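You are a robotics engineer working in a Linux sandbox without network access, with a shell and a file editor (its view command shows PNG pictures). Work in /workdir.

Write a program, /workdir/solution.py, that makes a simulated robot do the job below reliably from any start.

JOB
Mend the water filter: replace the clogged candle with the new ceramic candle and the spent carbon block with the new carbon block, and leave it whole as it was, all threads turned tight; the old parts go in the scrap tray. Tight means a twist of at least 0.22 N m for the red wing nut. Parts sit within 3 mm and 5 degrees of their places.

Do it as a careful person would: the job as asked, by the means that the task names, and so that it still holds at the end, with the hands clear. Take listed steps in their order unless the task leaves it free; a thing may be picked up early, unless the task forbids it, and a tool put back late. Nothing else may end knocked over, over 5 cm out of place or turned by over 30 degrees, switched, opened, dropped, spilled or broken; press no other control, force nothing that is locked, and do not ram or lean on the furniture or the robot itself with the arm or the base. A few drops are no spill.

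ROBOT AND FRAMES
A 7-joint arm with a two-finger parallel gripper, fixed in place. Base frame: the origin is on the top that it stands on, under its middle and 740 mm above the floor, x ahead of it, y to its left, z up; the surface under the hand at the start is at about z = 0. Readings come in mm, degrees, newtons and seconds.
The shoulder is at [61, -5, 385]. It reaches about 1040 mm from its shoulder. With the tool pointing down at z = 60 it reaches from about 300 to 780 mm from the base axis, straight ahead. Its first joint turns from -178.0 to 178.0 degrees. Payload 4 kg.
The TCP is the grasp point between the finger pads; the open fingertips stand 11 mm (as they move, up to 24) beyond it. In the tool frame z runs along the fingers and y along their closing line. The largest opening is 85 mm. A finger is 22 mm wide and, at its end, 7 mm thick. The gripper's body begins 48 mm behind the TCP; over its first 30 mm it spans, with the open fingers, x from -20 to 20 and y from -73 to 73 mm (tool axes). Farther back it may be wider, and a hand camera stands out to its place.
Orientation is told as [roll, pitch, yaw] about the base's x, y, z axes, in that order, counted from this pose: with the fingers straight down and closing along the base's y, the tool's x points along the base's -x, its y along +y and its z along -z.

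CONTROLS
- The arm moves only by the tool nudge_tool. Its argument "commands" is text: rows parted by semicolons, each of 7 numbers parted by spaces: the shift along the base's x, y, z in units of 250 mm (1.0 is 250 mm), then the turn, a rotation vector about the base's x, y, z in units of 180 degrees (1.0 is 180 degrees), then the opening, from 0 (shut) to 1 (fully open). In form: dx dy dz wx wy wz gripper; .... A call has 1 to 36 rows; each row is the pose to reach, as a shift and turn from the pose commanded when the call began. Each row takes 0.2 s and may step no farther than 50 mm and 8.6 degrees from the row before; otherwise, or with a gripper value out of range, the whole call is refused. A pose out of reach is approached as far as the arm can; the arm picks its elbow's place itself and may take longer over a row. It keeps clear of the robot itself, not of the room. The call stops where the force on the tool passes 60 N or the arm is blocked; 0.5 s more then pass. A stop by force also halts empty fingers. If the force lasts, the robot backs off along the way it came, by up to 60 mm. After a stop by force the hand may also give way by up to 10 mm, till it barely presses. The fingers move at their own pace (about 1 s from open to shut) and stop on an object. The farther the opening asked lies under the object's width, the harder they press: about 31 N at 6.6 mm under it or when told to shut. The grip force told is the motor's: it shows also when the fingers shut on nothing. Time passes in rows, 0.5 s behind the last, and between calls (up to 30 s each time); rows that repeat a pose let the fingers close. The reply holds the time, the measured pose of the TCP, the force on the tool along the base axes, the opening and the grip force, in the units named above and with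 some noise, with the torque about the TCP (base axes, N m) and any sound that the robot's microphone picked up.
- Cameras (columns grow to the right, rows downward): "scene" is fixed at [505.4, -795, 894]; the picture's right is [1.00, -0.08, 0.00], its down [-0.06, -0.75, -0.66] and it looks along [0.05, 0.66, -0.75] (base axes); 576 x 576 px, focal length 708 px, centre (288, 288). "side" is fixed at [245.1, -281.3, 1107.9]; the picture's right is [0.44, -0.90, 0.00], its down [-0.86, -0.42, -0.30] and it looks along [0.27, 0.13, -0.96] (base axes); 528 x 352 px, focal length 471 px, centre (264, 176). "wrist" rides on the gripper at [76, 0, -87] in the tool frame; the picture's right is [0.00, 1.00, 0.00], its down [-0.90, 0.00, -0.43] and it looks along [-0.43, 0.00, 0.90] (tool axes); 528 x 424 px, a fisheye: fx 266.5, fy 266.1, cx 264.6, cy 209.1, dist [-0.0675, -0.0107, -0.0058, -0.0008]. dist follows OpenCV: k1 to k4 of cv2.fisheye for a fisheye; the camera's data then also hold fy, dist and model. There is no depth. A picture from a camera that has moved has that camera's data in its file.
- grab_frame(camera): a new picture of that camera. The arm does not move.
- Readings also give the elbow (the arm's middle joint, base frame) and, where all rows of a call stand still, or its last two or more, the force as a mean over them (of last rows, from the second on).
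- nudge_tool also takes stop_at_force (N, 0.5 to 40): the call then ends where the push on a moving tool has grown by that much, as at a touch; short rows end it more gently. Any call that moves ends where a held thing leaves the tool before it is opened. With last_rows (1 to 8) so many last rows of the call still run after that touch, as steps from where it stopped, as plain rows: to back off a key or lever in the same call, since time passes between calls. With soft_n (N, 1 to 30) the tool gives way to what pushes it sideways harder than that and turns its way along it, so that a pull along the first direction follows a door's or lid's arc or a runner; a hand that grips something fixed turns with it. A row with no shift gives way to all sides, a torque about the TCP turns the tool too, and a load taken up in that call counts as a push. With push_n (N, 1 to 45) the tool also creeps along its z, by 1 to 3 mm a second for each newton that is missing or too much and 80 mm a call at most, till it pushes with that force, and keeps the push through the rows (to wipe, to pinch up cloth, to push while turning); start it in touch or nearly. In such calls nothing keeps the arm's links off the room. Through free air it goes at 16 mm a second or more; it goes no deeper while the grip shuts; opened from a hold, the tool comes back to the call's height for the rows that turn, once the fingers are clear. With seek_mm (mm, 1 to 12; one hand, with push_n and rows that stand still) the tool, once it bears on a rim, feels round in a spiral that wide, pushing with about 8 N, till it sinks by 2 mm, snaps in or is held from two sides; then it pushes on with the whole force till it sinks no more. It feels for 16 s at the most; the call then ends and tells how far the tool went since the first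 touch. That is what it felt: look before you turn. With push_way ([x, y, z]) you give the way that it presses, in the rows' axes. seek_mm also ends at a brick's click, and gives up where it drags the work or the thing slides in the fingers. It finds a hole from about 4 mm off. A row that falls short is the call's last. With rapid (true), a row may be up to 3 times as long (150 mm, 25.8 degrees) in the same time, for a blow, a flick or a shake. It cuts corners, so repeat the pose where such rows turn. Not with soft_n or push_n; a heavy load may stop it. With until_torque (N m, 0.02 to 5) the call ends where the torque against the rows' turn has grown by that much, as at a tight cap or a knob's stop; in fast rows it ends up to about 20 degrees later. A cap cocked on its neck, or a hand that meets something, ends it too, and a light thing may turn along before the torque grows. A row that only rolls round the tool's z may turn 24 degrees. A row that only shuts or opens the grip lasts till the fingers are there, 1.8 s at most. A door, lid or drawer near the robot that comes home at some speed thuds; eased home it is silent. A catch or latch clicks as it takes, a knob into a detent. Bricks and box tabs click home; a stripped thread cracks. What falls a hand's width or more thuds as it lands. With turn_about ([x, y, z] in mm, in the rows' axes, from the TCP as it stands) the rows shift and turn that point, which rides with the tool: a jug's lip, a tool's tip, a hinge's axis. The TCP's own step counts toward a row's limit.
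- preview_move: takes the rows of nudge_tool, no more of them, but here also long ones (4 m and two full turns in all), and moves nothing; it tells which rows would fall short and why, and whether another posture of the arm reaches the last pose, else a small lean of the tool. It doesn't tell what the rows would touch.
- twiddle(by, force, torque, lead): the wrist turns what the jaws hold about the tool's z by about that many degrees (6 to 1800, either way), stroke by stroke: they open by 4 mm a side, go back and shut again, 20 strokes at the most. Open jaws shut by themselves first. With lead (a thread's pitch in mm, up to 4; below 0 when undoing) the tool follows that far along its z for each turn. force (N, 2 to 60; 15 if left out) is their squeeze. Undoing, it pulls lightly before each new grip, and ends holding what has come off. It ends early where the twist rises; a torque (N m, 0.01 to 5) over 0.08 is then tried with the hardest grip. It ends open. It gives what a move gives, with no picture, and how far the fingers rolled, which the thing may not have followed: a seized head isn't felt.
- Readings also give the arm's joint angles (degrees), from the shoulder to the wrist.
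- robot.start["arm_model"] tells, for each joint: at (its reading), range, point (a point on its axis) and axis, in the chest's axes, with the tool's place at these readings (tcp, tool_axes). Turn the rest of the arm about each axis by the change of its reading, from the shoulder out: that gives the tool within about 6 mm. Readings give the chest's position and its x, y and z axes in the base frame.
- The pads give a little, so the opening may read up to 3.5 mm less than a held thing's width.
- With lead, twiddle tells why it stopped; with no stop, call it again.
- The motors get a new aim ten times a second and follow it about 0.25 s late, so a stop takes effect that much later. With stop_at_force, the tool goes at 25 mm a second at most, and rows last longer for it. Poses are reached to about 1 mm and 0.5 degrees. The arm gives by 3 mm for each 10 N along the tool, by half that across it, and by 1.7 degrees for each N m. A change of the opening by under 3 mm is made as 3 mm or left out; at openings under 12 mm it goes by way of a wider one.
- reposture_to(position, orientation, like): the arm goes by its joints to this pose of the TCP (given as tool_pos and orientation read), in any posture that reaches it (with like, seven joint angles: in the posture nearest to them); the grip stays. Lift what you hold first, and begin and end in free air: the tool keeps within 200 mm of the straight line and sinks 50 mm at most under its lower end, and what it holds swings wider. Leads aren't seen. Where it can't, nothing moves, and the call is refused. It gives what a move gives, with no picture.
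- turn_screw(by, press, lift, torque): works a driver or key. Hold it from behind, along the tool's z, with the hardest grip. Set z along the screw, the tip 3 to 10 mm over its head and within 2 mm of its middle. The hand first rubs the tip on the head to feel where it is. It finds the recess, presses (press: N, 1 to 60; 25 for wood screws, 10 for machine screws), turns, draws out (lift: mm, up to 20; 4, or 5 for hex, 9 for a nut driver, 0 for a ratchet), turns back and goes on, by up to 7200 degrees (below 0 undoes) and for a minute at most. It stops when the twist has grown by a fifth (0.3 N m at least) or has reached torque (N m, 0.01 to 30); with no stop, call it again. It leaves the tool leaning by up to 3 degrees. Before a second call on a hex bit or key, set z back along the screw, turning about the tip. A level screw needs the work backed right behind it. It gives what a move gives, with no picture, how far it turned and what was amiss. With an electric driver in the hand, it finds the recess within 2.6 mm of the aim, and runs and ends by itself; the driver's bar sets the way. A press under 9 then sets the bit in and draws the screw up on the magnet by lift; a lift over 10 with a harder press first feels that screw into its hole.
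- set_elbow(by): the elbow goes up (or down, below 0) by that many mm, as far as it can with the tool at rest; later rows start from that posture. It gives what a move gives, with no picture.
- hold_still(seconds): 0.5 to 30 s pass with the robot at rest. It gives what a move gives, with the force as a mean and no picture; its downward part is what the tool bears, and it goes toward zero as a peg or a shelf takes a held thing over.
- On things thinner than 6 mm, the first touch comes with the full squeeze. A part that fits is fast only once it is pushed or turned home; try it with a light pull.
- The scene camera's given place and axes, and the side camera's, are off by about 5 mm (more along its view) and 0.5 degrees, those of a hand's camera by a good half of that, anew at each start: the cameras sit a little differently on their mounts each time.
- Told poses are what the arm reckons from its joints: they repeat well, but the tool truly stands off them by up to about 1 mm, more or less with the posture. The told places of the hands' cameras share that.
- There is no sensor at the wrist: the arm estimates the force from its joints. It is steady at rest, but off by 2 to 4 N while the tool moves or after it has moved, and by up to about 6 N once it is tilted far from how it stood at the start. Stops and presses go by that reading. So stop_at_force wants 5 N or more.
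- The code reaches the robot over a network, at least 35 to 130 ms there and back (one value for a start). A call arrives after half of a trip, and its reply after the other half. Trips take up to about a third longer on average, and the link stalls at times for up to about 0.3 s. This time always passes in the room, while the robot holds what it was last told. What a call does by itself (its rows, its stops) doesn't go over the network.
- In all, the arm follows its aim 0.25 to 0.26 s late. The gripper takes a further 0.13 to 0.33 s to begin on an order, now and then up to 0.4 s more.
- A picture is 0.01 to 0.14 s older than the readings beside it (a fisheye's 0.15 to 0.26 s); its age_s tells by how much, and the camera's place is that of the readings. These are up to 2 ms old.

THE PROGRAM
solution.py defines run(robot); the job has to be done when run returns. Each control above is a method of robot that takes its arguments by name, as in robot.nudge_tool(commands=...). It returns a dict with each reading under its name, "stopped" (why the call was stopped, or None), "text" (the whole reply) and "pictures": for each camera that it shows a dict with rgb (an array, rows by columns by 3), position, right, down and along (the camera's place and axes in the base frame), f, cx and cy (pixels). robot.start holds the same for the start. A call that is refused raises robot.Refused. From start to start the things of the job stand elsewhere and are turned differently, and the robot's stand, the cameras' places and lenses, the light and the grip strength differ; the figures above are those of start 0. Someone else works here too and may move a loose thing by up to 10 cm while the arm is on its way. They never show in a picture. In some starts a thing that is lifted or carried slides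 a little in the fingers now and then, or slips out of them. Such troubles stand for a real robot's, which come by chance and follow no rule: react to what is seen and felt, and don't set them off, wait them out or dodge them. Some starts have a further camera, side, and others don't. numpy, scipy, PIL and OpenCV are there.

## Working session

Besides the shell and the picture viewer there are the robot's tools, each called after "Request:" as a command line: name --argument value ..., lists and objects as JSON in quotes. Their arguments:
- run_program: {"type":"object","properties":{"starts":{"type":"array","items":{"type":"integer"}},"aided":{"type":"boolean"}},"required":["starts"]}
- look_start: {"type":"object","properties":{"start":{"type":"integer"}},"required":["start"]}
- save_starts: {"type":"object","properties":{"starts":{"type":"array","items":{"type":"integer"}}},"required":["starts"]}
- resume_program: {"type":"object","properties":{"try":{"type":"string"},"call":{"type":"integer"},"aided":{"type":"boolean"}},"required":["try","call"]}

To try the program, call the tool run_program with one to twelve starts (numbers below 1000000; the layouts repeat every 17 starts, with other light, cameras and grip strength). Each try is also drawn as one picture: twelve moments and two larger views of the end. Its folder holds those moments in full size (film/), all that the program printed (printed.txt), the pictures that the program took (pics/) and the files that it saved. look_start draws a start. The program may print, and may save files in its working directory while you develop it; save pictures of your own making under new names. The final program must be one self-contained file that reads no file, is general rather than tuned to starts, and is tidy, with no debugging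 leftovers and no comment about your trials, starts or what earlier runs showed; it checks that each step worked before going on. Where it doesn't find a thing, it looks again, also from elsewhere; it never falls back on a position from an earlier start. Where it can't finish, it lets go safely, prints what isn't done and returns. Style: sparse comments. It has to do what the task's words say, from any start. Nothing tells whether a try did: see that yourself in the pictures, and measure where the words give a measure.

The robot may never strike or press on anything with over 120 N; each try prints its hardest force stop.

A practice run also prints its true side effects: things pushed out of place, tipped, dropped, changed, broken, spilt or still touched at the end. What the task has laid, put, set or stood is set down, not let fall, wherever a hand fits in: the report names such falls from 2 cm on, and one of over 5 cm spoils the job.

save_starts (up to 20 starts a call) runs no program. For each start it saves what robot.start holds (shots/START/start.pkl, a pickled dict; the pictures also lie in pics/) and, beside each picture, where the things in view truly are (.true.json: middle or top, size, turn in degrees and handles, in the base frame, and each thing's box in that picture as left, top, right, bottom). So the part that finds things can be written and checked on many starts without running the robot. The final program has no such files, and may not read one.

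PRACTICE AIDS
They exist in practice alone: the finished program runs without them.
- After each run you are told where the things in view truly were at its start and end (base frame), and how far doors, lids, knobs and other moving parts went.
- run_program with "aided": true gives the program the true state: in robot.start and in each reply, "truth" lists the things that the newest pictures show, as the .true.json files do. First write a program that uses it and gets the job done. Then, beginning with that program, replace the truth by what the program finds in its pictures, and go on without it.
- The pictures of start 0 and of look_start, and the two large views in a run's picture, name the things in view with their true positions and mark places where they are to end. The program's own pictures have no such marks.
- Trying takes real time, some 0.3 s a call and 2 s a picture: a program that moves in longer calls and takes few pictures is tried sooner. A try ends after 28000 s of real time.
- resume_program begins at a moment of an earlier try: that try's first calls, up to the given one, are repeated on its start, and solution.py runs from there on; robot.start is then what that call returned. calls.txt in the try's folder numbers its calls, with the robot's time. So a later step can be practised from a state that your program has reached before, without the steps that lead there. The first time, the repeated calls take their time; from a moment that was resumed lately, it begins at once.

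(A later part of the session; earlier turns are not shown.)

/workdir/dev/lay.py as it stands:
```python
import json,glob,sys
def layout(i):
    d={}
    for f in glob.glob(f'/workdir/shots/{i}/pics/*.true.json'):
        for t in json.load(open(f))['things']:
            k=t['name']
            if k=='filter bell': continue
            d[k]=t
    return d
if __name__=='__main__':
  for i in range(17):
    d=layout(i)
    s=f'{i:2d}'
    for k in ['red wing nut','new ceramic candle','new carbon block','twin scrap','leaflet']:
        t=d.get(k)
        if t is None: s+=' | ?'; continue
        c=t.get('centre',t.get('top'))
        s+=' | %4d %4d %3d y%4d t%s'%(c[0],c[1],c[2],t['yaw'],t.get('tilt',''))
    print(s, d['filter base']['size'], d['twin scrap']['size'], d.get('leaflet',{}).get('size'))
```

```bash
cd /workdir; cat src/b_room.py src/c_view.py src/c_hand.py
```

```text
# ---------------------------------------------------------------- the room

CELL, MAP_CORNER, MAP_SIZE = 10.0, np.array([-600.0, -1100.0]), (190, 220)
TALLEST = 275.0


def map_points():
    i, j = np.indices(MAP_SIZE)
    return np.stack([MAP_CORNER[0] + i * CELL, MAP_CORNER[1] + j * CELL, np.zeros(MAP_SIZE)], axis=-1)


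def map_value(grid, points):
    at = (np.asarray(points)[..., :2] - MAP_CORNER) / CELL
    return map_coordinates(grid, [at[..., 0].ravel(), at[..., 1].ravel()], order=1, mode="nearest").reshape(at.shape[:-1])


def disc(radius):
    return cv2.getStructuringElement(cv2.MORPH_ELLIPSE, (2 * radius + 1, 2 * radius + 1))


class Room:
    """Where the things are, where the table is bare and where something tall stands on it."""

    def __init__(self):
        self.stand, self.base, self.tray = Stand("stand", np.eye(4)), Base("filter base"), Tray("scrap tray")
        self.nut, self.bar = Nut("wing nut"), Bar("clamp bar")
        self.bells = [Bell("candle's bell"), Bell("carbon block's bell")]
        self.old = [Candle("clogged candle"), Block("spent carbon block")]
        self.new = [Candle("new candle"), Block("new carbon block")]
        self.parts = [self.nut, self.bar] + self.bells + self.old + self.new
        self.to_tall = np.full(MAP_SIZE, 1000.0)
        self.to_edge = np.zeros(MAP_SIZE)

    def things(self, skip=()):
        return [t for t in [self.stand, self.base, self.tray] + self.parts if t.pose is not None and t not in skip]

    def seat(self, part):
        """The pose that a part has in the whole filter."""
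        if part is self.nut or part is self.bar:
            return self.base.pose @ shift(z=NUT_SEAT if part is self.nut else BAR_SEAT)
        side = next(group.index(part) for group in (self.bells, self.old, self.new) if part in group)
        return self.base.pose @ shift(SOCKET * (2 * side - 1), 0, PLATE_TOP)

    def map_table(self, views):
        points = map_points()
        bare, pale = np.zeros(MAP_SIZE, bool), np.zeros(MAP_SIZE, bool)
        for view in sorted(views, key=lambda view: view.fixed):
            steep = view.position[2] > 0.5 * norm(points - view.position)
            bare |= steep & (view.sample("wood", points) > 0.5) & ~(pale & view.fixed)
            pale |= steep & (view.sample("pale", points) > 0.5) & (not view.fixed)
        for thing in self.things():
            if thing is self.tray:
                bare |= np.all(np.abs(apply(inv(thing.pose), points)[..., :2]) < (115, 90), axis=-1)
            else:
                above = points.reshape(-1, 3) + (0, 0, 100 if thing is self.stand else 15)
                bare |= thing.distance(above).reshape(MAP_SIZE) < 15
        bare = cv2.morphologyEx(bare.astype(np.uint8), cv2.MORPH_CLOSE, disc(3))
        bare = cv2.morphologyEx(bare, cv2.MORPH_OPEN, disc(2))
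        _, labels = cv2.connectedComponents(bare)
        bare = (labels == np.argmax(np.bincount(labels[bare > 0]))).astype(np.uint8)
        table = cv2.fillConvexPoly(np.zeros_like(bare), cv2.convexHull(cv2.findNonZero(bare)), 1)
        tall = cv2.morphologyEx(pale.astype(np.uint8), cv2.MORPH_CLOSE, disc(5)) & (table - bare)
        tall = cv2.morphologyEx(tall, cv2.MORPH_OPEN, disc(3))
        self.to_edge = cv2.distanceTransform(bare, cv2.DIST_L2, 5) * CELL - CELL / 2
        self.to_tall = np.minimum(cv2.distanceTransform(1 - tall, cv2.DIST_L2, 5), 100) * CELL - CELL / 2

    def clearances(self, poses, balls, skip=()):
        """Free space round the balls in each pose: a row for each thing, then tall things, then the table."""
        poses = np.asarray(poses)
        points = (np.einsum("nij,bj->nbi", poses[:, :3, :3], balls[:, :3]) + poses[:, None, :3, 3]).reshape(-1, 3)
        rows = [thing.distance(points) for thing in self.things(skip)]
        rows.append(np.hypot(np.maximum(map_value(self.to_tall, points), 0), np.maximum(points[:, 2] - TALLEST, 0)))
        rows.append(points[:, 2])
        return (np.reshape(rows, (len(rows), len(poses), -1)) - balls[:, 3]).min(axis=2)

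    def free_spots(self, part, count=8):
        """Bare places to set a part down, with their costs, the best first."""
        points = map_points()[::2, ::2].reshape(-1, 3)
        reach = norm(points[:, :2] - SHOULDER[:2])
        points, reach = points[(reach > 290) & (reach < 680)], reach[(reach > 290) & (reach < 680)]
        size = 76 if part is self.bar else 30
        others = [t.distance(points + (0, 0, z)) for t in self.things([part]) for z in (10, 100)]
        space = np.minimum(np.min(others, axis=0), map_value(self.to_tall, points) - 40) - size
        edge = map_value(self.to_edge, points) - size
        in_tray = np.all(np.abs(apply(inv(self.tray.pose), points)[:, :2]) < (100, 75), axis=-1)
        cost = (0.1 * norm(points[:, :2] - part.middle()[:2]) + 0.5 * np.maximum(95 - space, 0)
                + 0.4 * np.maximum(130 - edge, 0) + 0.3 * np.maximum(np.abs(reach - 490) - 130, 0))
        cost[(space < 25) | (edge < 30) | in_tray] = np.inf
        spots = []
        while len(spots) < count and cost.min() < np.inf:
            best = np.argmin(cost)
            spots.append((cost[best], shift(*points[best])))
            cost[norm(points - points[best]) < 70] = np.inf
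        return spots

    def tray_spots(self, part):
        """Free places on the tray's floor, with their costs."""
        others = [t for t in self.old if t is not part]
        spots = [(0.1 * abs(abs(x) - 45) + 0.15 * abs(y), self.tray.pose @ shift(x, y, TRAY_FLOOR))
                 for x in (-45, 45, -60, 60, -15, 15) for y in (0, -28, 28)]
        return [(cost, T) for cost, T in spots if all(t.distance(T[None, :3, 3] + (0, 0, 20))[0] > 42 for t in others)]


# ---------------------------------------------------------------- pictures

def ramp(x, low, high):
    return np.clip((x - low) / (high - low), 0, 1)


class View:
    """A picture with its camera. Colours are told relative to the table's wood."""

    def __init__(self, picture, wood=None):
        self.lens, self.fixed = picture, "dist" not in picture
        self.camera = shift(*picture["position"])
        axes = np.column_stack([picture["right"], picture["down"], picture["along"]])
        self.camera[:3, :3] = Rotation.from_matrix(axes).as_matrix()
        self.position = self.camera[:3, 3]
        self.rgb = np.asarray(picture["rgb"], np.float32)
        r, g, b = np.moveaxis(cv2.GaussianBlur(self.rgb, (0, 0), 0.7) + 4, -1, 0)
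        red, yellow = np.log(r / g), np.log(g / b)
        if wood is None:
            likely = (red > 0.17) & (red < 0.45) & (yellow > 0.33) & (yellow < 0.6) & (g > 70) & (r < 250)
            wood = [np.median(c[likely]) for c in (red, yellow, g)] if likely.sum() > 500 else [0.26, 0.44, 135.0]
        self.wood = wood
        red, yellow, light = red - wood[0], yellow - wood[1], g / wood[2]
        red = np.where(r > 252, np.maximum(red, np.minimum(0.6 * yellow + 0.08, 0)), red)
        self.maps = {"wood": ramp(np.abs(red), 0.11, 0.07) * ramp(np.abs(yellow), 0.15, 0.09) * ramp(light, 0.38, 0.5),
                     "pale": ramp(red + yellow, -0.12, -0.25) * ramp(red, -0.45, -0.35) * ramp(yellow, -0.65, -0.55) * ramp(light, 0.6, 0.8)}

    def project(self, points):
        lens = self.lens
        x, y, z = np.moveaxis((points - self.position) @ self.camera[:3, :3], -1, 0)
        if "dist" in lens:
            r = np.maximum(np.hypot(x, y), 1e-9)
            t = np.minimum(np.arctan2(r, z), 1.35)
            scale = t * np.polyval([*lens["dist"][::-1], 1], t * t) / r
        else:
            scale = 1 / np.maximum(z, 1e-3)
        return np.stack([lens["cx"] + lens["f"] * scale * x, lens["cy"] + lens.get("fy", lens["f"]) * scale * y], axis=-1)

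    def sample(self, name, points):
        at = self.project(points)
        return map_coordinates(self.maps[name], [at[..., 1], at[..., 0]], order=1)


# ---------------------------------------------------------------- moving

TOLD_AXES = np.diag([-1.0, 1.0, -1.0])
ABOVE_ALL = TALLEST + 100


class Hand:
    """Moves the arm, and keeps track of its pose and of what it holds."""

    def __init__(self, robot, room):
        self.robot, self.room = robot, room
        self.read(robot.start)
        self.aim = self.pose
        self.opening = min(self.gap, 85.0)
        self.held = self.grip = None

    def read(self, reply):
        self.pose = shift(*reply["tool_pos"])
        self.pose[:3, :3] = Rotation.from_euler("xyz", reply["orientation"], degrees=True).as_matrix() @ TOLD_AXES
        self.joints = np.array(reply["joint angles"], float)
        self.gap = reply["finger_gap"]
        self.twist = reply["moment"][2]
        self.stopped = reply["stopped"]

    def settle(self, target):
        """Note where a move ended; True if it got there."""
        arrived = not self.stopped and norm(self.pose[:3, 3] - target[:3, 3]) < 5
        self.aim = target if arrived else self.pose
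        if self.held:
            if self.gap < self.held.width - 5:
                self.lose()
            self.held.pose = self.pose @ self.grip
        return arrived

    def lose(self):
        part, self.held = self.held, None
        part.pose = self.pose @ self.grip
        raise Slipped(part)

    def rows(self, steps, **options):
        """steps are (shift, rotation vector) from the commanded pose."""
        text = "; ".join(" ".join("%.5f" % v for v in (*np.divide(d, 250), *np.divide(w, 180), self.opening / 85))
                         for d, w in steps)
        self.read(self.robot.nudge_tool(commands=text, **options))

    def line(self, target, step=30.0, angle=8.0, **options):
        """Go straight to a pose; True if nothing stopped the hand."""
        start = self.aim
        d = target[:3, 3] - start[:3, 3]
        w = Rotation.from_matrix(target[:3, :3] @ start[:3, :3].T).as_rotvec(degrees=True)
        n = int(np.clip(np.ceil(max(norm(d) / step, norm(w) / angle)), 1, 36))
        self.rows([(d * k / n, w * k / n) for k in range(1, n + 1)], **options)
        arrived = self.settle(target)
        if not arrived and "stop_at_force" in options and norm(d) > 0:
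            self.aim = shift(*unit(d) * (unit(d) @ (self.pose[:3, 3] - target[:3, 3]))) @ target
        return arrived

    def feel(self, target, force=7.0):
        return self.line(target, step=5.0, stop_at_force=force)

    def roll(self, angle, rise=0.0, step=22.5, **options):
        """Turn about the upright through the TCP."""
        p = self.aim[:3, 3]
        target = shift(*p) @ shift(z=rise) @ rz(angle) @ shift(*-p) @ self.aim
        n = int(np.ceil(abs(angle) / step)) or 1
        self.rows([((0, 0, rise * k / n), (0, 0, angle * k / n)) for k in range(1, n + 1)], **options)
        return self.settle(target)

    def open(self, gap):
        if abs(gap - self.opening) > 1:
            self.opening = gap
            self.rows([((0, 0, 0), (0, 0, 0))])
            if self.stopped:
                self.aim = self.pose

    def take(self, part):
        self.held, self.grip = part, inv(self.pose) @ part.pose

    def release(self, gap):
        self.held = None
        self.open(gap)

    def balls(self):
        balls = hand_balls(self.gap)
        if self.held:
            load = self.held.balls()
            balls = np.vstack([balls, np.column_stack([apply(self.grip, load[:, :3]), load[:, 3]])])
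        return balls

    def swing(self, target):
        told = Rotation.from_matrix(target[:3, :3] @ TOLD_AXES).as_euler("xyz", degrees=True)
        try:
            self.read(self.robot.reposture_to(position=target[:3, 3].tolist(), orientation=told.tolist(),
                                              like=joints_for(target).tolist()))
        except self.robot.Refused as refusal:
            raise Setback("the arm refused a move: %s" % refusal)
        if not self.settle(target):
            raise Setback("the arm was stopped on its way")

    def route_cost(self, stops):
        """Cost of swinging joint by joint through some poses: time, height and nearness to things."""
        q, error = self.joints, self.pose[:3, 3] - tool_at(self.joints)[:3, 3]
        poses, cost = [], 0.0
        for stop in stops:
            goal = joints_for(stop)
            if goal is None:
                return np.inf
            span = np.abs(goal - q).max()
            n = int(max(norm(stop[:3, 3] - tool_at(q)[:3, 3]) / 20, span / 8)) + 2
            leg = [shift(*error * (1 - t)) @ tool_at(q + (goal - q) * t) for t in np.linspace(0, 1, n)[1:]]
            line = unit(stop[:3, 3] - tool_at(q)[:3, 3])
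            off = np.array([T[:3, 3] for T in leg]) - stop[:3, 3]
            if norm(np.cross(off, line)).max() > 170 or off[:, 2].min() < min(0, tool_at(q)[2, 3] - stop[2, 3]) - 40:
                return np.inf
            poses += leg
            cost += 1 + span / 20
            q, error = goal, np.zeros(3)
        clear = self.room.clearances(poses, self.balls(), skip=[self.held]).min(axis=0)
        ends = self.room.clearances([self.pose, stops[-1]], self.balls(), skip=[self.held]).min(axis=0)
        if clear.min() < min(6.0, ends.min() - 1.5):
            return np.inf
        height_cost = (0.05 if self.held else 0.005) * max(T[2, 3] for T in poses)
        return cost + height_cost + 0.03 * np.sum(np.maximum(22 - clear, 0) ** 2)

    def travel(self, target):
        """Go to a pose through free air, no higher than need be."""
        routes = [[target]]
        low = min(self.pose[2, 3], target[2, 3])
        if low > ABOVE_ALL and not self.held:
            return self.swing(target)
        for z in np.arange(low + 30, 560, 35):
            first, last = lifted(self.aim, z), lifted(target, z)
            half = halfway(first[0] if first else self.aim, last[0] if last else target)
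            routes += [first + [target], last + [target], first + last + [target], first + half + last + [target]]
        costs = [self.route_cost(route) for route in routes]
        if min(costs) == np.inf:
            raise Setback("no free way for the arm")
        for stop in routes[int(np.argmin(costs))]:
            self.swing(stop)


class Slipped(Setback):
    def __init__(self, part):
        super().__init__("the %s slipped out" % part.name)
        self.part = part


def lifted(T, z):
    """The pose raised to z and drawn into reach, as a list of at most one pose."""
    if z < T[2, 3] + 10:
        return []
    outward = np.append(unit(T[:2, 3] - SHOULDER[:2]), 0)
    for pull in (0, 20, -20, 45, -45, 80, -80, 130, 190, 260):
        raised = shift(*-pull * outward) @ up(T, z - T[2, 3])
        if joints_for(raised) is not None:
            return [raised]
    return []


def halfway(A, B):
    a, b = joints_for(A), joints_for(B)
    return [] if a is None or b is None else [tool_at((a + b) / 2)]
```

```bash
cd /workdir; cat src/d_plan.py src/e_job.py
```

```text
# ---------------------------------------------------------------- choosing grips

TILTS = (0, 10, -10, 20, -20, 32, -32, 45, -45, 57, -57, 70, -70, 90, -90)
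SPARE_OPENING = 24.0
HOVER = 55.0


def grip_pose(part, heading, tilt):
    """The tool's pose in the part's frame."""
    return shift(z=part.grip_height) @ pointing(heading, tilt) @ shift(z=-part.grip_reach)


def above_table(T, gap):
    """The pose, raised just enough for the fingertips to pass over the table."""
    corners = [(x, y, fingertip(gap)) for x in (-11, 11) for y in (-gap / 2 - 7, gap / 2 + 7)]
    return up(T, max(0.0, 2.0 - apply(T, corners)[:, 2].min()))


def opening_for(part):
    return min(part.width + SPARE_OPENING, 85.0)


def pose_cost(room, part, T, rise):
    """How awkward it is to have the open hand round the part at T, and to come and go from above."""
    postures = [joints_for(up(T, dz)) for dz in (-4, 0, rise / 2, rise)]
    if any(q is None for q in postures) or np.abs(np.diff(postures, axis=0)).max() > 25:
        return np.inf
    poses = [up(T, dz) for dz in np.linspace(0, rise, 4)]
    clear = room.clearances(poses, hand_balls(opening_for(part)), skip=[part]).min(axis=1)
    if clear.min() < 0.5:
        return np.inf
    q = postures[-1]
    return (0.08 * np.sum(np.maximum(25 - clear[:-1], 0) ** 2) + 0.03 * abs(q[6]) + 0.3 * max(abs(q[6]) - 125, 0)
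            + 0.3 * max(35 - q[3], 0) + 0.5 * max(postures[0][3] - 135, 0))


def rise_for(room, part, pose):
    """How far a part must go up from a pose to be free of the filter, the tray or the table."""
    on_base = apply(inv(room.base.pose), pose[:3, 3])
    if abs(on_base[0]) > 105 or abs(on_base[1]) > 55 or lean(pose) > 30:
        return HOVER
    clear_at = {Nut: ROD_TOP + 14, Bar: ROD_TOP + 14, Bell: 154.0}.get(type(part), SPIGOT_TOP + 25)
    return max(clear_at - pose[2, 3], 25.0)


def plan_move(room, part, goals, most_tilt=90, heading_matters=False):
    """The cheapest grip that suits the part where it is and at one of the goals, a list of (cost, pose).

    Returns the tool's pose to grip at and the part's pose to be, or None.
    """
    best, choice = np.inf, None
    rise = max(rise_for(room, part, part.pose), HOVER)
    for tilt in TILTS:
        base_cost = 0.5 * abs(tilt)
        if abs(tilt) > most_tilt or base_cost >= best:
            break
        picks = []
        for heading in part.headings:
            wanted = part.pose @ grip_pose(part, heading, tilt)
            T = above_table(wanted, part.width)
            if T[2, 3] - wanted[2, 3] < 9:
                askew = abs(T[2, 1]) * 40
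                picks.append((base_cost + askew + pose_cost(room, part, T, rise), heading, T))
        picks = sorted((p for p in picks if p[0] < best), key=lambda p: p[0])
        for goal_cost, goal in goals:
            if not picks or picks[0][0] + goal_cost >= best:
                continue
            grip = inv(part.pose) @ picks[0][2]
            for spin in part.headings if heading_matters and part is room.bar else ANY_WAY:
                same = [p for p in picks if p[1] == (picks[0][1] + spin) % 360]
                pick, end, extra = picks[0], goal @ rz(spin), 0
                if heading_matters and part.keeps_heading:
                    pick, end, extra = (same[0], goal, 0) if same else (pick, end, 40)
                T = end @ (grip if pick is picks[0] else inv(part.pose) @ pick[2])
                cost = pick[0] + goal_cost + extra + pose_cost(room, part, T, rise_for(room, part, end))
                if cost < np.inf:
                    cost += 0.03 * abs(joints_for(T)[6] - joints_for(pick[2])[6])
                if cost < best:
                    best, choice = cost, (pick[2], end)
    return choice


# ---------------------------------------------------------------- the job

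NUT_OPENING = 52.0
TIGHT = 0.45


class Job:
    def __init__(self, robot):
        self.room = Room()
        self.hand = Hand(robot, self.room)
        self.eyes = Eyes(robot, self.hand, self.room)
        self.half_turns = 0

    def steps(self):
        room = self.room
        yield "find the things", self.eyes.survey
        yield "measure the filter", self.eyes.calibrate
        for part in room.new:
            yield "stand up the " + part.name, lambda part=part: self.bring(part, "table")
        for part in [room.nut, room.bar] + room.bells:
            yield "take off the " + part.name, lambda part=part: self.bring(part, "table")
        for old, new in zip(room.old, room.new):
            yield "scrap the " + old.name, lambda part=old: self.bring(part, "tray")
            yield "fit the " + new.name, lambda part=new: self.bring(part, "filter")
        for part in room.bells + [room.bar, room.nut]:
            yield "put back the " + part.name, lambda part=part: self.bring(part, "filter")
        yield "tighten the wing nut", self.tighten

    def whereabouts(self, part):
        room = self.room
        off = inv(room.seat(part)) @ part.pose
        if part is room.nut:
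            if norm(off[:2, 3]) < 3 and -2 < off[2, 3] < THREAD_TOP - NUT_SEAT + 3 and lean(off) < 8:
                return "filter"
        elif norm(off[:2, 3]) < 3 and abs(off[2, 3]) < 2.5 and lean(off) < 4:
            return "filter"
        if np.all(np.abs(apply(inv(room.tray.pose), part.middle())) < (92, 67, 70)):
            return "tray"
        on_base = np.abs(apply(inv(room.base.pose), part.middle()))
        return "table" if part.standing() and (on_base[0] > 115 or on_base[1] > 65) else None

    def bring(self, part, place):
        """Get a part onto the table, into the tray or into its seat in the filter."""
        for _ in range(8):
            try:
                if self.whereabouts(part) == place:
                    return
                goal, target = self.pick(part, place)
                self.put(part, goal, target)
                self.eyes.check(part)
            except Setback as setback:
                self.recover(setback, part)
        raise GiveUp("it went wrong too often")

    def recover(self, setback, part):
        print("Setback: %s." % setback)
        hand = self.hand
        if hand.held:
            self.set_down()
        hand.open(max(hand.opening, opening_for(part)))
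        self.back_off()
        self.eyes.find(part)

    def back_off(self):
        for raised in lifted(self.hand.aim, self.hand.aim[2, 3] + HOVER):
            self.hand.line(raised, step=15)

    def set_down(self):
        raise GiveUp("holding")

    def plan(self, part, place):
        """A grip and a goal; where no grip suits both ends, the goal is a stop on the table."""
        room = self.room
        if place == "filter":
            move = part.standing() and plan_move(room, part, [(0, room.seat(part))], 20, heading_matters=True)
        elif place == "tray":
            move = plan_move(room, part, room.tray_spots(part))
        else:
            move = None
        if move:
            return move + (place,)
        spots = room.free_spots(part)
        move = plan_move(room, part, spots)
        if not move and not part.standing():
            flat = [(cost, spot @ rz(azimuth(spot[:3, 3]) + way) @ shift(-part.height / 2, 0, part.width / 2) @ ry(90))
                    for cost, spot in spots[:3] for way in (0, 180)]
            move = plan_move(room, part, flat)
        if not move:
            raise GiveUp("the %s cannot be reached" % part.name)
        return move + ("table",)

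    def pick(self, part, place):
        hand, room = self.hand, self.room
        if part is room.nut and self.whereabouts(part) == "filter":
            self.unscrew()
            return self.plan_held(part), "table"
        for _ in range(6):
            T, goal, target = self.plan(part, place)
            grip = inv(part.pose) @ T
            hand.open(opening_for(part))
            hand.travel(up(T, HOVER))
            if self.eyes.check(part) > 8:
                continue
            T = above_table(part.pose @ grip, part.width)
            hand.line(up(T, HOVER - 10))
            if not hand.feel(T):
                raise Setback("the hand met something on its way to the " + part.name)
            if self.eyes.check(part) < 4:
                break
            self.back_off()
        else:
            raise Setback("the %s does not stay put" % part.name)
        self.grasp(part)
        hand.line(up(hand.aim, rise_for(room, part, part.pose)), step=12)
        return goal, target

    def grasp(self, part):
        hand = self.hand
        hand.open(0)
        if abs(hand.gap - part.width) > 3.5:
            raise Setback("the fingers missed the " + part.name)
        hand.take(part)

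    def plan_held(self, part):
        """The best free spot for the part in the hand."""
        options = [(cost + pose_cost(self.room, part, spot @ rz(spin) @ inv(self.hand.grip), HOVER), spot @ rz(spin))
                   for cost, spot in self.room.free_spots(part, 4) for spin in ANY_WAY]
        cost, goal = min(options, key=lambda option: option[0], default=(np.inf, None))
        if cost == np.inf:
            raise GiveUp("there is no room for the " + part.name)
        return goal

    def put(self, part, goal, place):
        hand, room = self.hand, self.room
        if place == "filter" and part is room.nut:
            goal = up(goal, THREAD_TOP - NUT_SEAT)
        rise = rise_for(room, part, goal)
        self.eyes.check_grip()
        hand.travel(up(goal, rise) @ inv(hand.grip))
        self.eyes.check_grip()
        T = goal @ inv(hand.grip)
        if place == "filter":
            self.insert(part, T, rise)
        else:
            hand.line(up(T, 14), step=12)
            if hand.feel(up(T, -6)):
                hand.feel(up(T, -25))
        hand.release(opening_for(part))
        hand.line(up(hand.aim, HOVER), step=15)

    def insert(self, part, T, rise):
        """Lower the held part into its seat; where it lands on a rim, try again a little to the side."""
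        hand = self.hand
        reach = {Nut: 1.0, Bar: 1.0, Bell: 2.0}.get(type(part), 3.0)
        ring = [(r * np.cos(a), r * np.sin(a)) for r, n in ((1.2, 6), (2.4, 10))
                for a in np.linspace(0, 2 * np.pi, n, endpoint=False)]
        start = rise - 8
        for dx, dy in [(0, 0)] + ring:
            aim = shift(dx * reach, dy * reach) @ T
            hand.line(up(aim, start), step=10)
            hand.feel(up(aim, -5))
            high = hand.pose[2, 3] - T[2, 3]
            print("   insert", dx, dy, "high %.1f" % high)
            if high < 3:
                return
            start = high + 4
            hand.line(up(hand.aim, 4), step=10)
        raise Setback("the %s does not go into its seat" % part.name)

    def nut_pose(self, height, spin):
        """The tool's pose to pinch the nut's hub, with the last joint at spin."""
        x, y = self.room.base.pose[:2, 3]
        nut = self.room.nut
        return shift(x, y, height + nut.grip_height + nut.grip_reach) @ pointing(azimuth(np.array([x, y])) + spin)

    def reach_nut(self, way):
        """Put the open fingers round the nut, ready for a stroke; returns the last joint's angle."""
        hand, nut = self.hand, self.room.nut
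        spin = (bearing(nut.pose[:2, 0]) - azimuth(nut.pose[:3, 3]) + 90 + 50 * way) % 180 - 90 - 50 * way
        T = self.nut_pose(nut.pose[2, 3], spin)
        hand.open(NUT_OPENING)
        hand.travel(up(T, 30))
        if not hand.feel(T):
            raise Setback("the hand met something on its way to the nut")
        return spin

    def unscrew(self):
        hand, nut = self.hand, self.room.nut
        angle = 90 - self.reach_nut(1)
        for _ in range(30):
            self.pinch_nut()
            hand.roll(angle, PITCH * angle / 360)
            self.half_turns += angle / 180
            level, height = hand.aim, hand.pose[2, 3]
            hand.line(up(level, 2.5), step=1.5)
            print("   stroke", self.half_turns, "gap", hand.gap, "rose %.1f" % (hand.pose[2, 3] - height), hand.joints.round())
            if hand.pose[2, 3] - height > 1.6:
                hand.line(up(level, 4.0), step=1.5)
                if hand.pose[2, 3] - height > 3.0:
                    break
            hand.line(level)
            hand.open(NUT_OPENING)
            angle = 180
            hand.roll(-angle)
        else:
            raise GiveUp("the nut does not come free")
        nut.pose = hand.pose @ inv(grip_pose(nut, 0, 0))
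        hand.take(nut)
        hand.line(up(hand.aim, rise_for(self.room, nut, nut.pose)), step=6)

    def pinch_nut(self):
        self.hand.open(0)
        if not 12 < self.hand.gap < 30:
            raise Setback("the fingers missed the wing nut")

    def tighten(self):
        hand, nut = self.hand, self.room.nut
        angle = 90 + self.reach_nut(-1)
        lowest = self.nut_pose(NUT_SEAT, 0)[2, 3]
        done = 0
        for _ in range(30):
            self.pinch_nut()
            sink = min(PITCH * angle / 360, hand.aim[2, 3] - lowest)
            turned, tight = 0, False
            if done + angle / 180 < self.half_turns - 2:
                hand.roll(-angle, -sink)
                turned = angle
            else:
                twists = [0, 0]
                while turned < angle - 1 and not tight:
                    step = min(12, angle - turned)
                    hand.roll(-step, -sink * step / angle, step=6)
                    turned += step
                    twists.append(hand.twist)
                    tight = np.mean(twists[-2:]) > TIGHT
                    self.eyes.log_nut(turned)
                print("   twists", twists)
            done += turned / 180
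            print("   stroke", done, "gap", hand.gap, "twist", hand.twist, hand.pose[:3, 3], hand.joints.round())
            hand.open(NUT_OPENING)
            if tight:
                break
            angle = 180
            hand.roll(angle)
        else:
            raise GiveUp("the nut does not get tight")
        hand.line(up(hand.aim, HOVER), step=15)
        self.eyes.check(nut)


def run(robot):
    job = Job(robot)
    steps = list(job.steps())
    for n, (name, step) in enumerate(steps):
        try:
            print("Step:", name)
            step()
        except (GiveUp, Setback) as trouble:
            print("Stopped: %s. Not done: %s." % (trouble, "; ".join(name for name, _ in steps[n:])))
            return
    print("The filter is mended.")
```

```bash
cd /workdir; cat dev/truth_eyes.py dev/fake.py dev/replay.py
```

```text
import json, time, os
NAMES = {"wing nut": "red wing nut", "clamp bar": "clamp bar", "candle's bell": "filter bell", "carbon block's bell": "filter bell",
         "clogged candle": "clogged candle", "spent carbon block": "spent carbon block", "new candle": "new ceramic candle", "new carbon block": "new carbon block"}

class Eyes:
    def __init__(self, robot, hand, room):
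        self.robot, self.hand, self.room = robot, hand, room
        self.truth = {}
        self.views = [View(p) for p in robot.start["pictures"].values()]
        self.t0 = time.time()
        self.note(robot.start)

    def note(self, o):
        fresh = {}
        for t in o["truth"]:
            fresh.setdefault(t["name"], []).append(t)
        self.truth.update(fresh); self.fresh = fresh

    def snap(self, tag, cam="wrist"):
        o = self.robot.grab_frame(camera=cam)
        self.note(o)
        pic = o["pictures"][cam]
        h = self.hand
        with open("log.jsonl", "a") as f:
            f.write(json.dumps(dict(tag=tag, cam=cam, call=self.robot.calls, pose=h.pose.tolist(), gap=h.gap, joints=h.joints.tolist(), held=h.held and h.held.name,
                                    truth=o["truth"], position=list(map(float, pic["position"])))) + "\n")
        return View(pic, self.views[-1].wood if cam == "wrist" and False else None)

    def true_pose(self, part, view=None):
        ts = self.fresh.get(NAMES[part.name])
        if not ts:
            self.snap("scene", "scene")
            ts = self.fresh.get(NAMES[part.name]) or self.truth[NAMES[part.name]]
        if isinstance(part, Bell):
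            other = self.room.bells[1 - self.room.bells.index(part)]
            ts = sorted(ts, key=lambda t: norm(np.array(t["centre"]) - part.middle()) - norm(np.array(t["centre"]) - other.middle()))
        t = ts[0]
        c = np.array(t["centre"], float)
        self.told = t
        if t["tilt"] < 30:
            yaw = t["yaw"]
            if part.pose is not None and isinstance(part, (Bar, Nut)) and abs(wrap(yaw - bearing(part.pose[:2, 0]))) > 90: yaw += 180
            foot = t["foot_top_z"][0] if t["tilt"] == 0 else c[2] - part.height / 2
            return shift(c[0], c[1], foot) @ rz(yaw)
        if isinstance(part, (Bar, Nut)) or abs(t["tilt"] - 90) > 5:
            raise GiveUp("odd pose %s" % t)
        v = self.snap("lying")
        best = None
        for s in (90, -90):
            T = shift(*c) @ rz(t["yaw"] + s) @ ry(90) @ shift(z=-part.height / 2)
            if isinstance(part, Bell):
                u = v.project(apply(T, [0, 0, 131])).round().astype(int)
                w = v.rgb[max(u[1] - 5, 0):u[1] + 6, max(u[0] - 5, 0):u[0] + 6]
                score = (w[..., 2] - w[..., 0]).max() if w.size else -50
            else:
                score = LYING * s
            if best is None or score > best[0]: best = score, T
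        return best[1]

    def survey(self):
        room, hand = self.room, self.hand
        t = self.truth["red wing nut"][0]
        room.base.pose = shift(*t["centre"][:2]) @ rz(self.truth["filter base"][0]["yaw"])
        for part in [room.nut, room.bar] + room.bells + room.old:
            part.pose = room.seat(part)
        t = self.truth["twin scrap"][0]
        room.tray.pose = shift(*t["top"][:2]) @ rz(t["yaw"])
        az = azimuth(room.base.pose[:3, 3])
        hand.open(85)
        if hand.pose[2, 3] < 390: hand.line(up(hand.aim, 400 - hand.pose[2, 3]))
        order = (-40, 0, 40) if azimuth(hand.pose[:3, 3]) < az else (40, 0, -40)
        for d in order:
            hand.travel(shift(*SHOULDER[:2]) @ rz(az + d) @ shift(480, 0, 400) @ pointing(0, 12 if d else 30))
            self.views.append(self.snap("survey"))
        for cam in self.robot.start["pictures"]:
            if cam != "wrist": self.views.append(self.snap("survey", cam))
        self.fresh = self.truth
        for part in room.new:
            part.pose = self.true_pose(part)
        room.map_table(self.views)
        im = np.zeros(MAP_SIZE + (3,), np.uint8); im[room.to_edge > 0] = (80, 130, 170); im[room.to_tall < 0] = (255, 255, 255)
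        for t in room.things(): im[t.distance(map_points().reshape(-1, 3) + (0, 0, 20)).reshape(MAP_SIZE) < 3] = (255, 0, 0)
        cv2.imwrite("map.png", cv2.resize(im[::-1, ::-1], None, fx=3, fy=3, interpolation=cv2.INTER_NEAREST))

    def calibrate(self):
        hand, room = self.hand, self.room
        p = room.base.pose[:3, 3]
        for spin, z in ((-135, 225), (-45, 270), (45, 225), (135, 270), (0, 225)):
            hand.travel(shift(p[0], p[1], z) @ pointing(azimuth(p) + spin))
            self.snap("calib")

    def check(self, part):
        self.snap("check " + part.name)
        T = self.true_pose(part)
        moved = norm(apply(T, [0, 0, part.height / 2]) - part.middle())
        print("   check", part.name, "moved %.1f" % moved, self.told["centre"], self.told["yaw"], self.told["tilt"], "t=%.0f real %.0f" % (self.robot.clock, time.time() - self.t0))
        if moved > 2.5 or abs(lean(T) - lean(part.pose)) > 3 or isinstance(part, (Nut, Bar)) and abs(wrap(bearing(T[:2, 0]) - bearing(part.pose[:2, 0]))) > 4:
            part.pose = T
        else:
            part.pose = shift(*(apply(T, [0, 0, part.height / 2]) - part.middle())) @ part.pose
        if moved > 5:
            self.robot.hold_still(seconds=1)
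            return moved + self.check(part)
        return moved

    def check_grip(self):
        hand = self.hand; part = hand.held
        self.snap("held " + part.name)
        ts = self.fresh.get(NAMES[part.name], [])
        ts = sorted(ts, key=lambda t: norm(np.array(t["centre"]) - part.middle()))
        if ts:
            d = np.array(ts[0]["centre"]) - part.middle()
            print("   held", part.name, "off", (hand.pose[:3, :3].T @ d).round(1), "tilt", ts[0]["tilt"], "expected %.0f" % lean(part.pose), "gap", hand.gap)
            if 1.8 < norm(d) < 30:
                part.pose = shift(*d) @ part.pose
                hand.take(part)

    def find(self, part):
        self.robot.hold_still(seconds=2)
        self.snap("find " + part.name, "scene")
        self.check(part)
        for other in self.room.parts:
            ts = self.truth.get(NAMES[other.name], [])
            d = min(norm(np.array(t["centre"]) - other.middle()) for t in ts)
            if d > 4: print("   ALSO MOVED", other.name, ts)

    def log_nut(self, turned):
        if turned % 36 == 0 or self.hand.twist > 0.3:
            self.snap("tighten")
            print("      nut", turned, "twist", self.hand.twist, "gap", self.hand.gap, "heading %.0f" % bearing(self.hand.pose[:2, 0]), [(t["yaw"], t["foot_top_z"]) for t in self.fresh.get("red wing nut", [])])

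LYING = 1

class Spy:
    def __init__(self, robot):
        self._r, self.calls, self.clock = robot, 0, 0
        self.start, self.Refused = robot.start, robot.Refused
        self.f = open("calls.log", "w")
    def __getattr__(self, name):
        def call(**kw):
            o = getattr(self._r, name)(**kw)
            self.calls += 1
            if "clock" in o:
                keys = ['clock','tool_pos','orientation','force','moment','finger_gap','gripper_force']
                ex = [l for l in o['text'].split('\n') if l.split(':')[0] not in keys + ['elbow','chest position','chest axes',"joints allow a turn about the tool's z of",'joint angles','mean force']]
                if name != "grab_frame":
                    self.clock = o["clock"]
                    self.f.write("%d %s %s j=%s %s\n" % (self.calls, name[:5], ' '.join(str(o.get(k)).replace(' ','') for k in keys), [round(v) for v in o.get('joint angles', [])], '; '.join(ex))); self.f.flush()
            return o
        return call
_run = run
def run(robot):
    _run(Spy(robot))
"""Kinematic stand-in to exercise the planner offline."""
import sys, pickle, os, time, json
sys.path.insert(0, '/workdir/dev')
os.makedirs('/tmp/fake', exist_ok=True); os.chdir('/tmp/fake')
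src = open('/workdir/solution.py').read()
exec(src)
from lay import layout
class Fake:
    class Refused(Exception): pass
    def __init__(s, n):
        s.start = pickle.load(open(f'/workdir/shots/{n}/start.pkl', 'rb')); s.L = layout(n)
        s.start['truth'] = list(s.L.values()); s.clock = 0; s.job = None
        s.T = shift(*s.start['tool_pos']); s.T[:3,:3] = Rotation.from_euler('xyz', s.start['orientation'], degrees=True).as_matrix() @ TOLD_AXES
        s.gap = 85; s.q = np.array(s.start['joint angles']); s.calls = 0
    def reply(s, stopped=None):
        q = joints_for(s.T)
        if q is not None: s.q = q
        return dict(stopped=stopped, text='', clock=s.clock, tool_pos=s.T[:3,3].tolist(), orientation=Rotation.from_matrix(s.T[:3,:3] @ TOLD_AXES).as_euler('xyz', degrees=True).tolist(), moment=[0,0,0.5], finger_gap=s.gap, **{'joint angles': s.q.tolist()})
    def nudge_tool(s, commands, **kw):
        rows = [np.array(r.split(), float) for r in commands.split(';')]; r = rows[-1]
        T = s.T.copy(); T[:3,3] += r[:3]*250; T[:3,:3] = Rotation.from_rotvec(r[3:6]*180, degrees=True).as_matrix() @ T[:3,:3]
        s.clock += 0.6 + 0.2*len(rows); st = None
        if 'stop_at_force' in kw and s.job.hand.held: T = up(T, 5.5); st = 'force'
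        s.T = T
        s.gap = r[6]*85 if r[6] > 0 else s.job.hand.held.width if s.job.hand.held else min(s.job.room.parts, key=lambda p: norm(apply(p.pose, [0,0,p.grip_height+p.grip_reach]) - s.T[:3,3])).width
        return s.reply(st)
    def reposture_to(s, position, orientation, like):
        s.T = shift(*position); s.T[:3,:3] = Rotation.from_euler('xyz', orientation, degrees=True).as_matrix() @ TOLD_AXES
        s.clock += 0.9 + np.abs(np.array(like) - s.q).max()/20
        if V: print('      swing', np.round(position), np.round(like))
        return s.reply()
class FakeEyes(Eyes):
    def snap(s, tag, cam='wrist'): return s.views[0]
    def check(s, part):
        s.robot.width = part.width; return 0
    def check_grip(s): pass
    def log_nut(s, t): pass
Eyes = FakeEyes
V = '-v' in sys.argv
_plan = Job.plan
def plan(s, part, place):
    T, goal, target = _plan(s, part, place)
    print('   %-20s -> %-6s grip at %s lean %3.0f j7 %4.0f | goal %s lean %.0f | clear %.0f / %.0f' % (part.name, target, T[:3,3].round(), 180 - lean(T), joints_for(T)[6], goal[:3,3].round(), lean(goal),
        s.room.clearances([T], hand_balls(opening_for(part)), [part])[:-1].min(), s.room.clearances([goal @ inv(part.pose) @ T], hand_balls(opening_for(part)), [part])[:-1].min()))
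    return T, goal, target
Job.plan = plan
_print = print
def print(*a):
    if V or not (str(a[0]).startswith(('Step', '   stroke', '   insert', '   twists'))): _print(*a)
for n in [int(a) for a in sys.argv[1:] if a[0] != '-']:
    t0 = time.time(); r = Fake(n); r.width = 15.2
    _init = Job.__init__
    def init(s, robot): _init(s, robot); r.job = s
    Job.__init__ = init; _print('== layout', n); _run(r); Job.__init__ = _init
    os.replace('map.png', f'map{n}.png')
    _print('   sim %.0f s, cpu %.0f s' % (r.clock, time.time() - t0))
"""Load the solution's classes and a run's pictures."""
import sys, json, glob, os, pickle, time
import numpy as np
from PIL import Image
def load(build='/workdir/solution.py'):
    g = {'__name__': 'sol'}
    exec(compile(open(build).read(), build, 'exec'), g)
    return g
def picture(f):
    d = json.load(open(f.replace('.png', '.json')))
    d = {k: (np.array(v) if isinstance(v, list) else v) for k, v in d.items()}
    d['rgb'] = np.asarray(Image.open(f).convert('RGB'))
    return d
def shots(run):
    files = sorted((f for f in glob.glob(f'{run}/pics/*.png') if not os.path.basename(f).startswith('000_')), key=lambda f: int(os.path.basename(f).split('_')[0]))
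    out = [json.loads(l) for l in open(f'{run}/log.jsonl')]
    for e, f in zip(out, files):
        e['file'] = f; assert e['cam'] in f, (e['cam'], f)
    return out[:len(files)]
```

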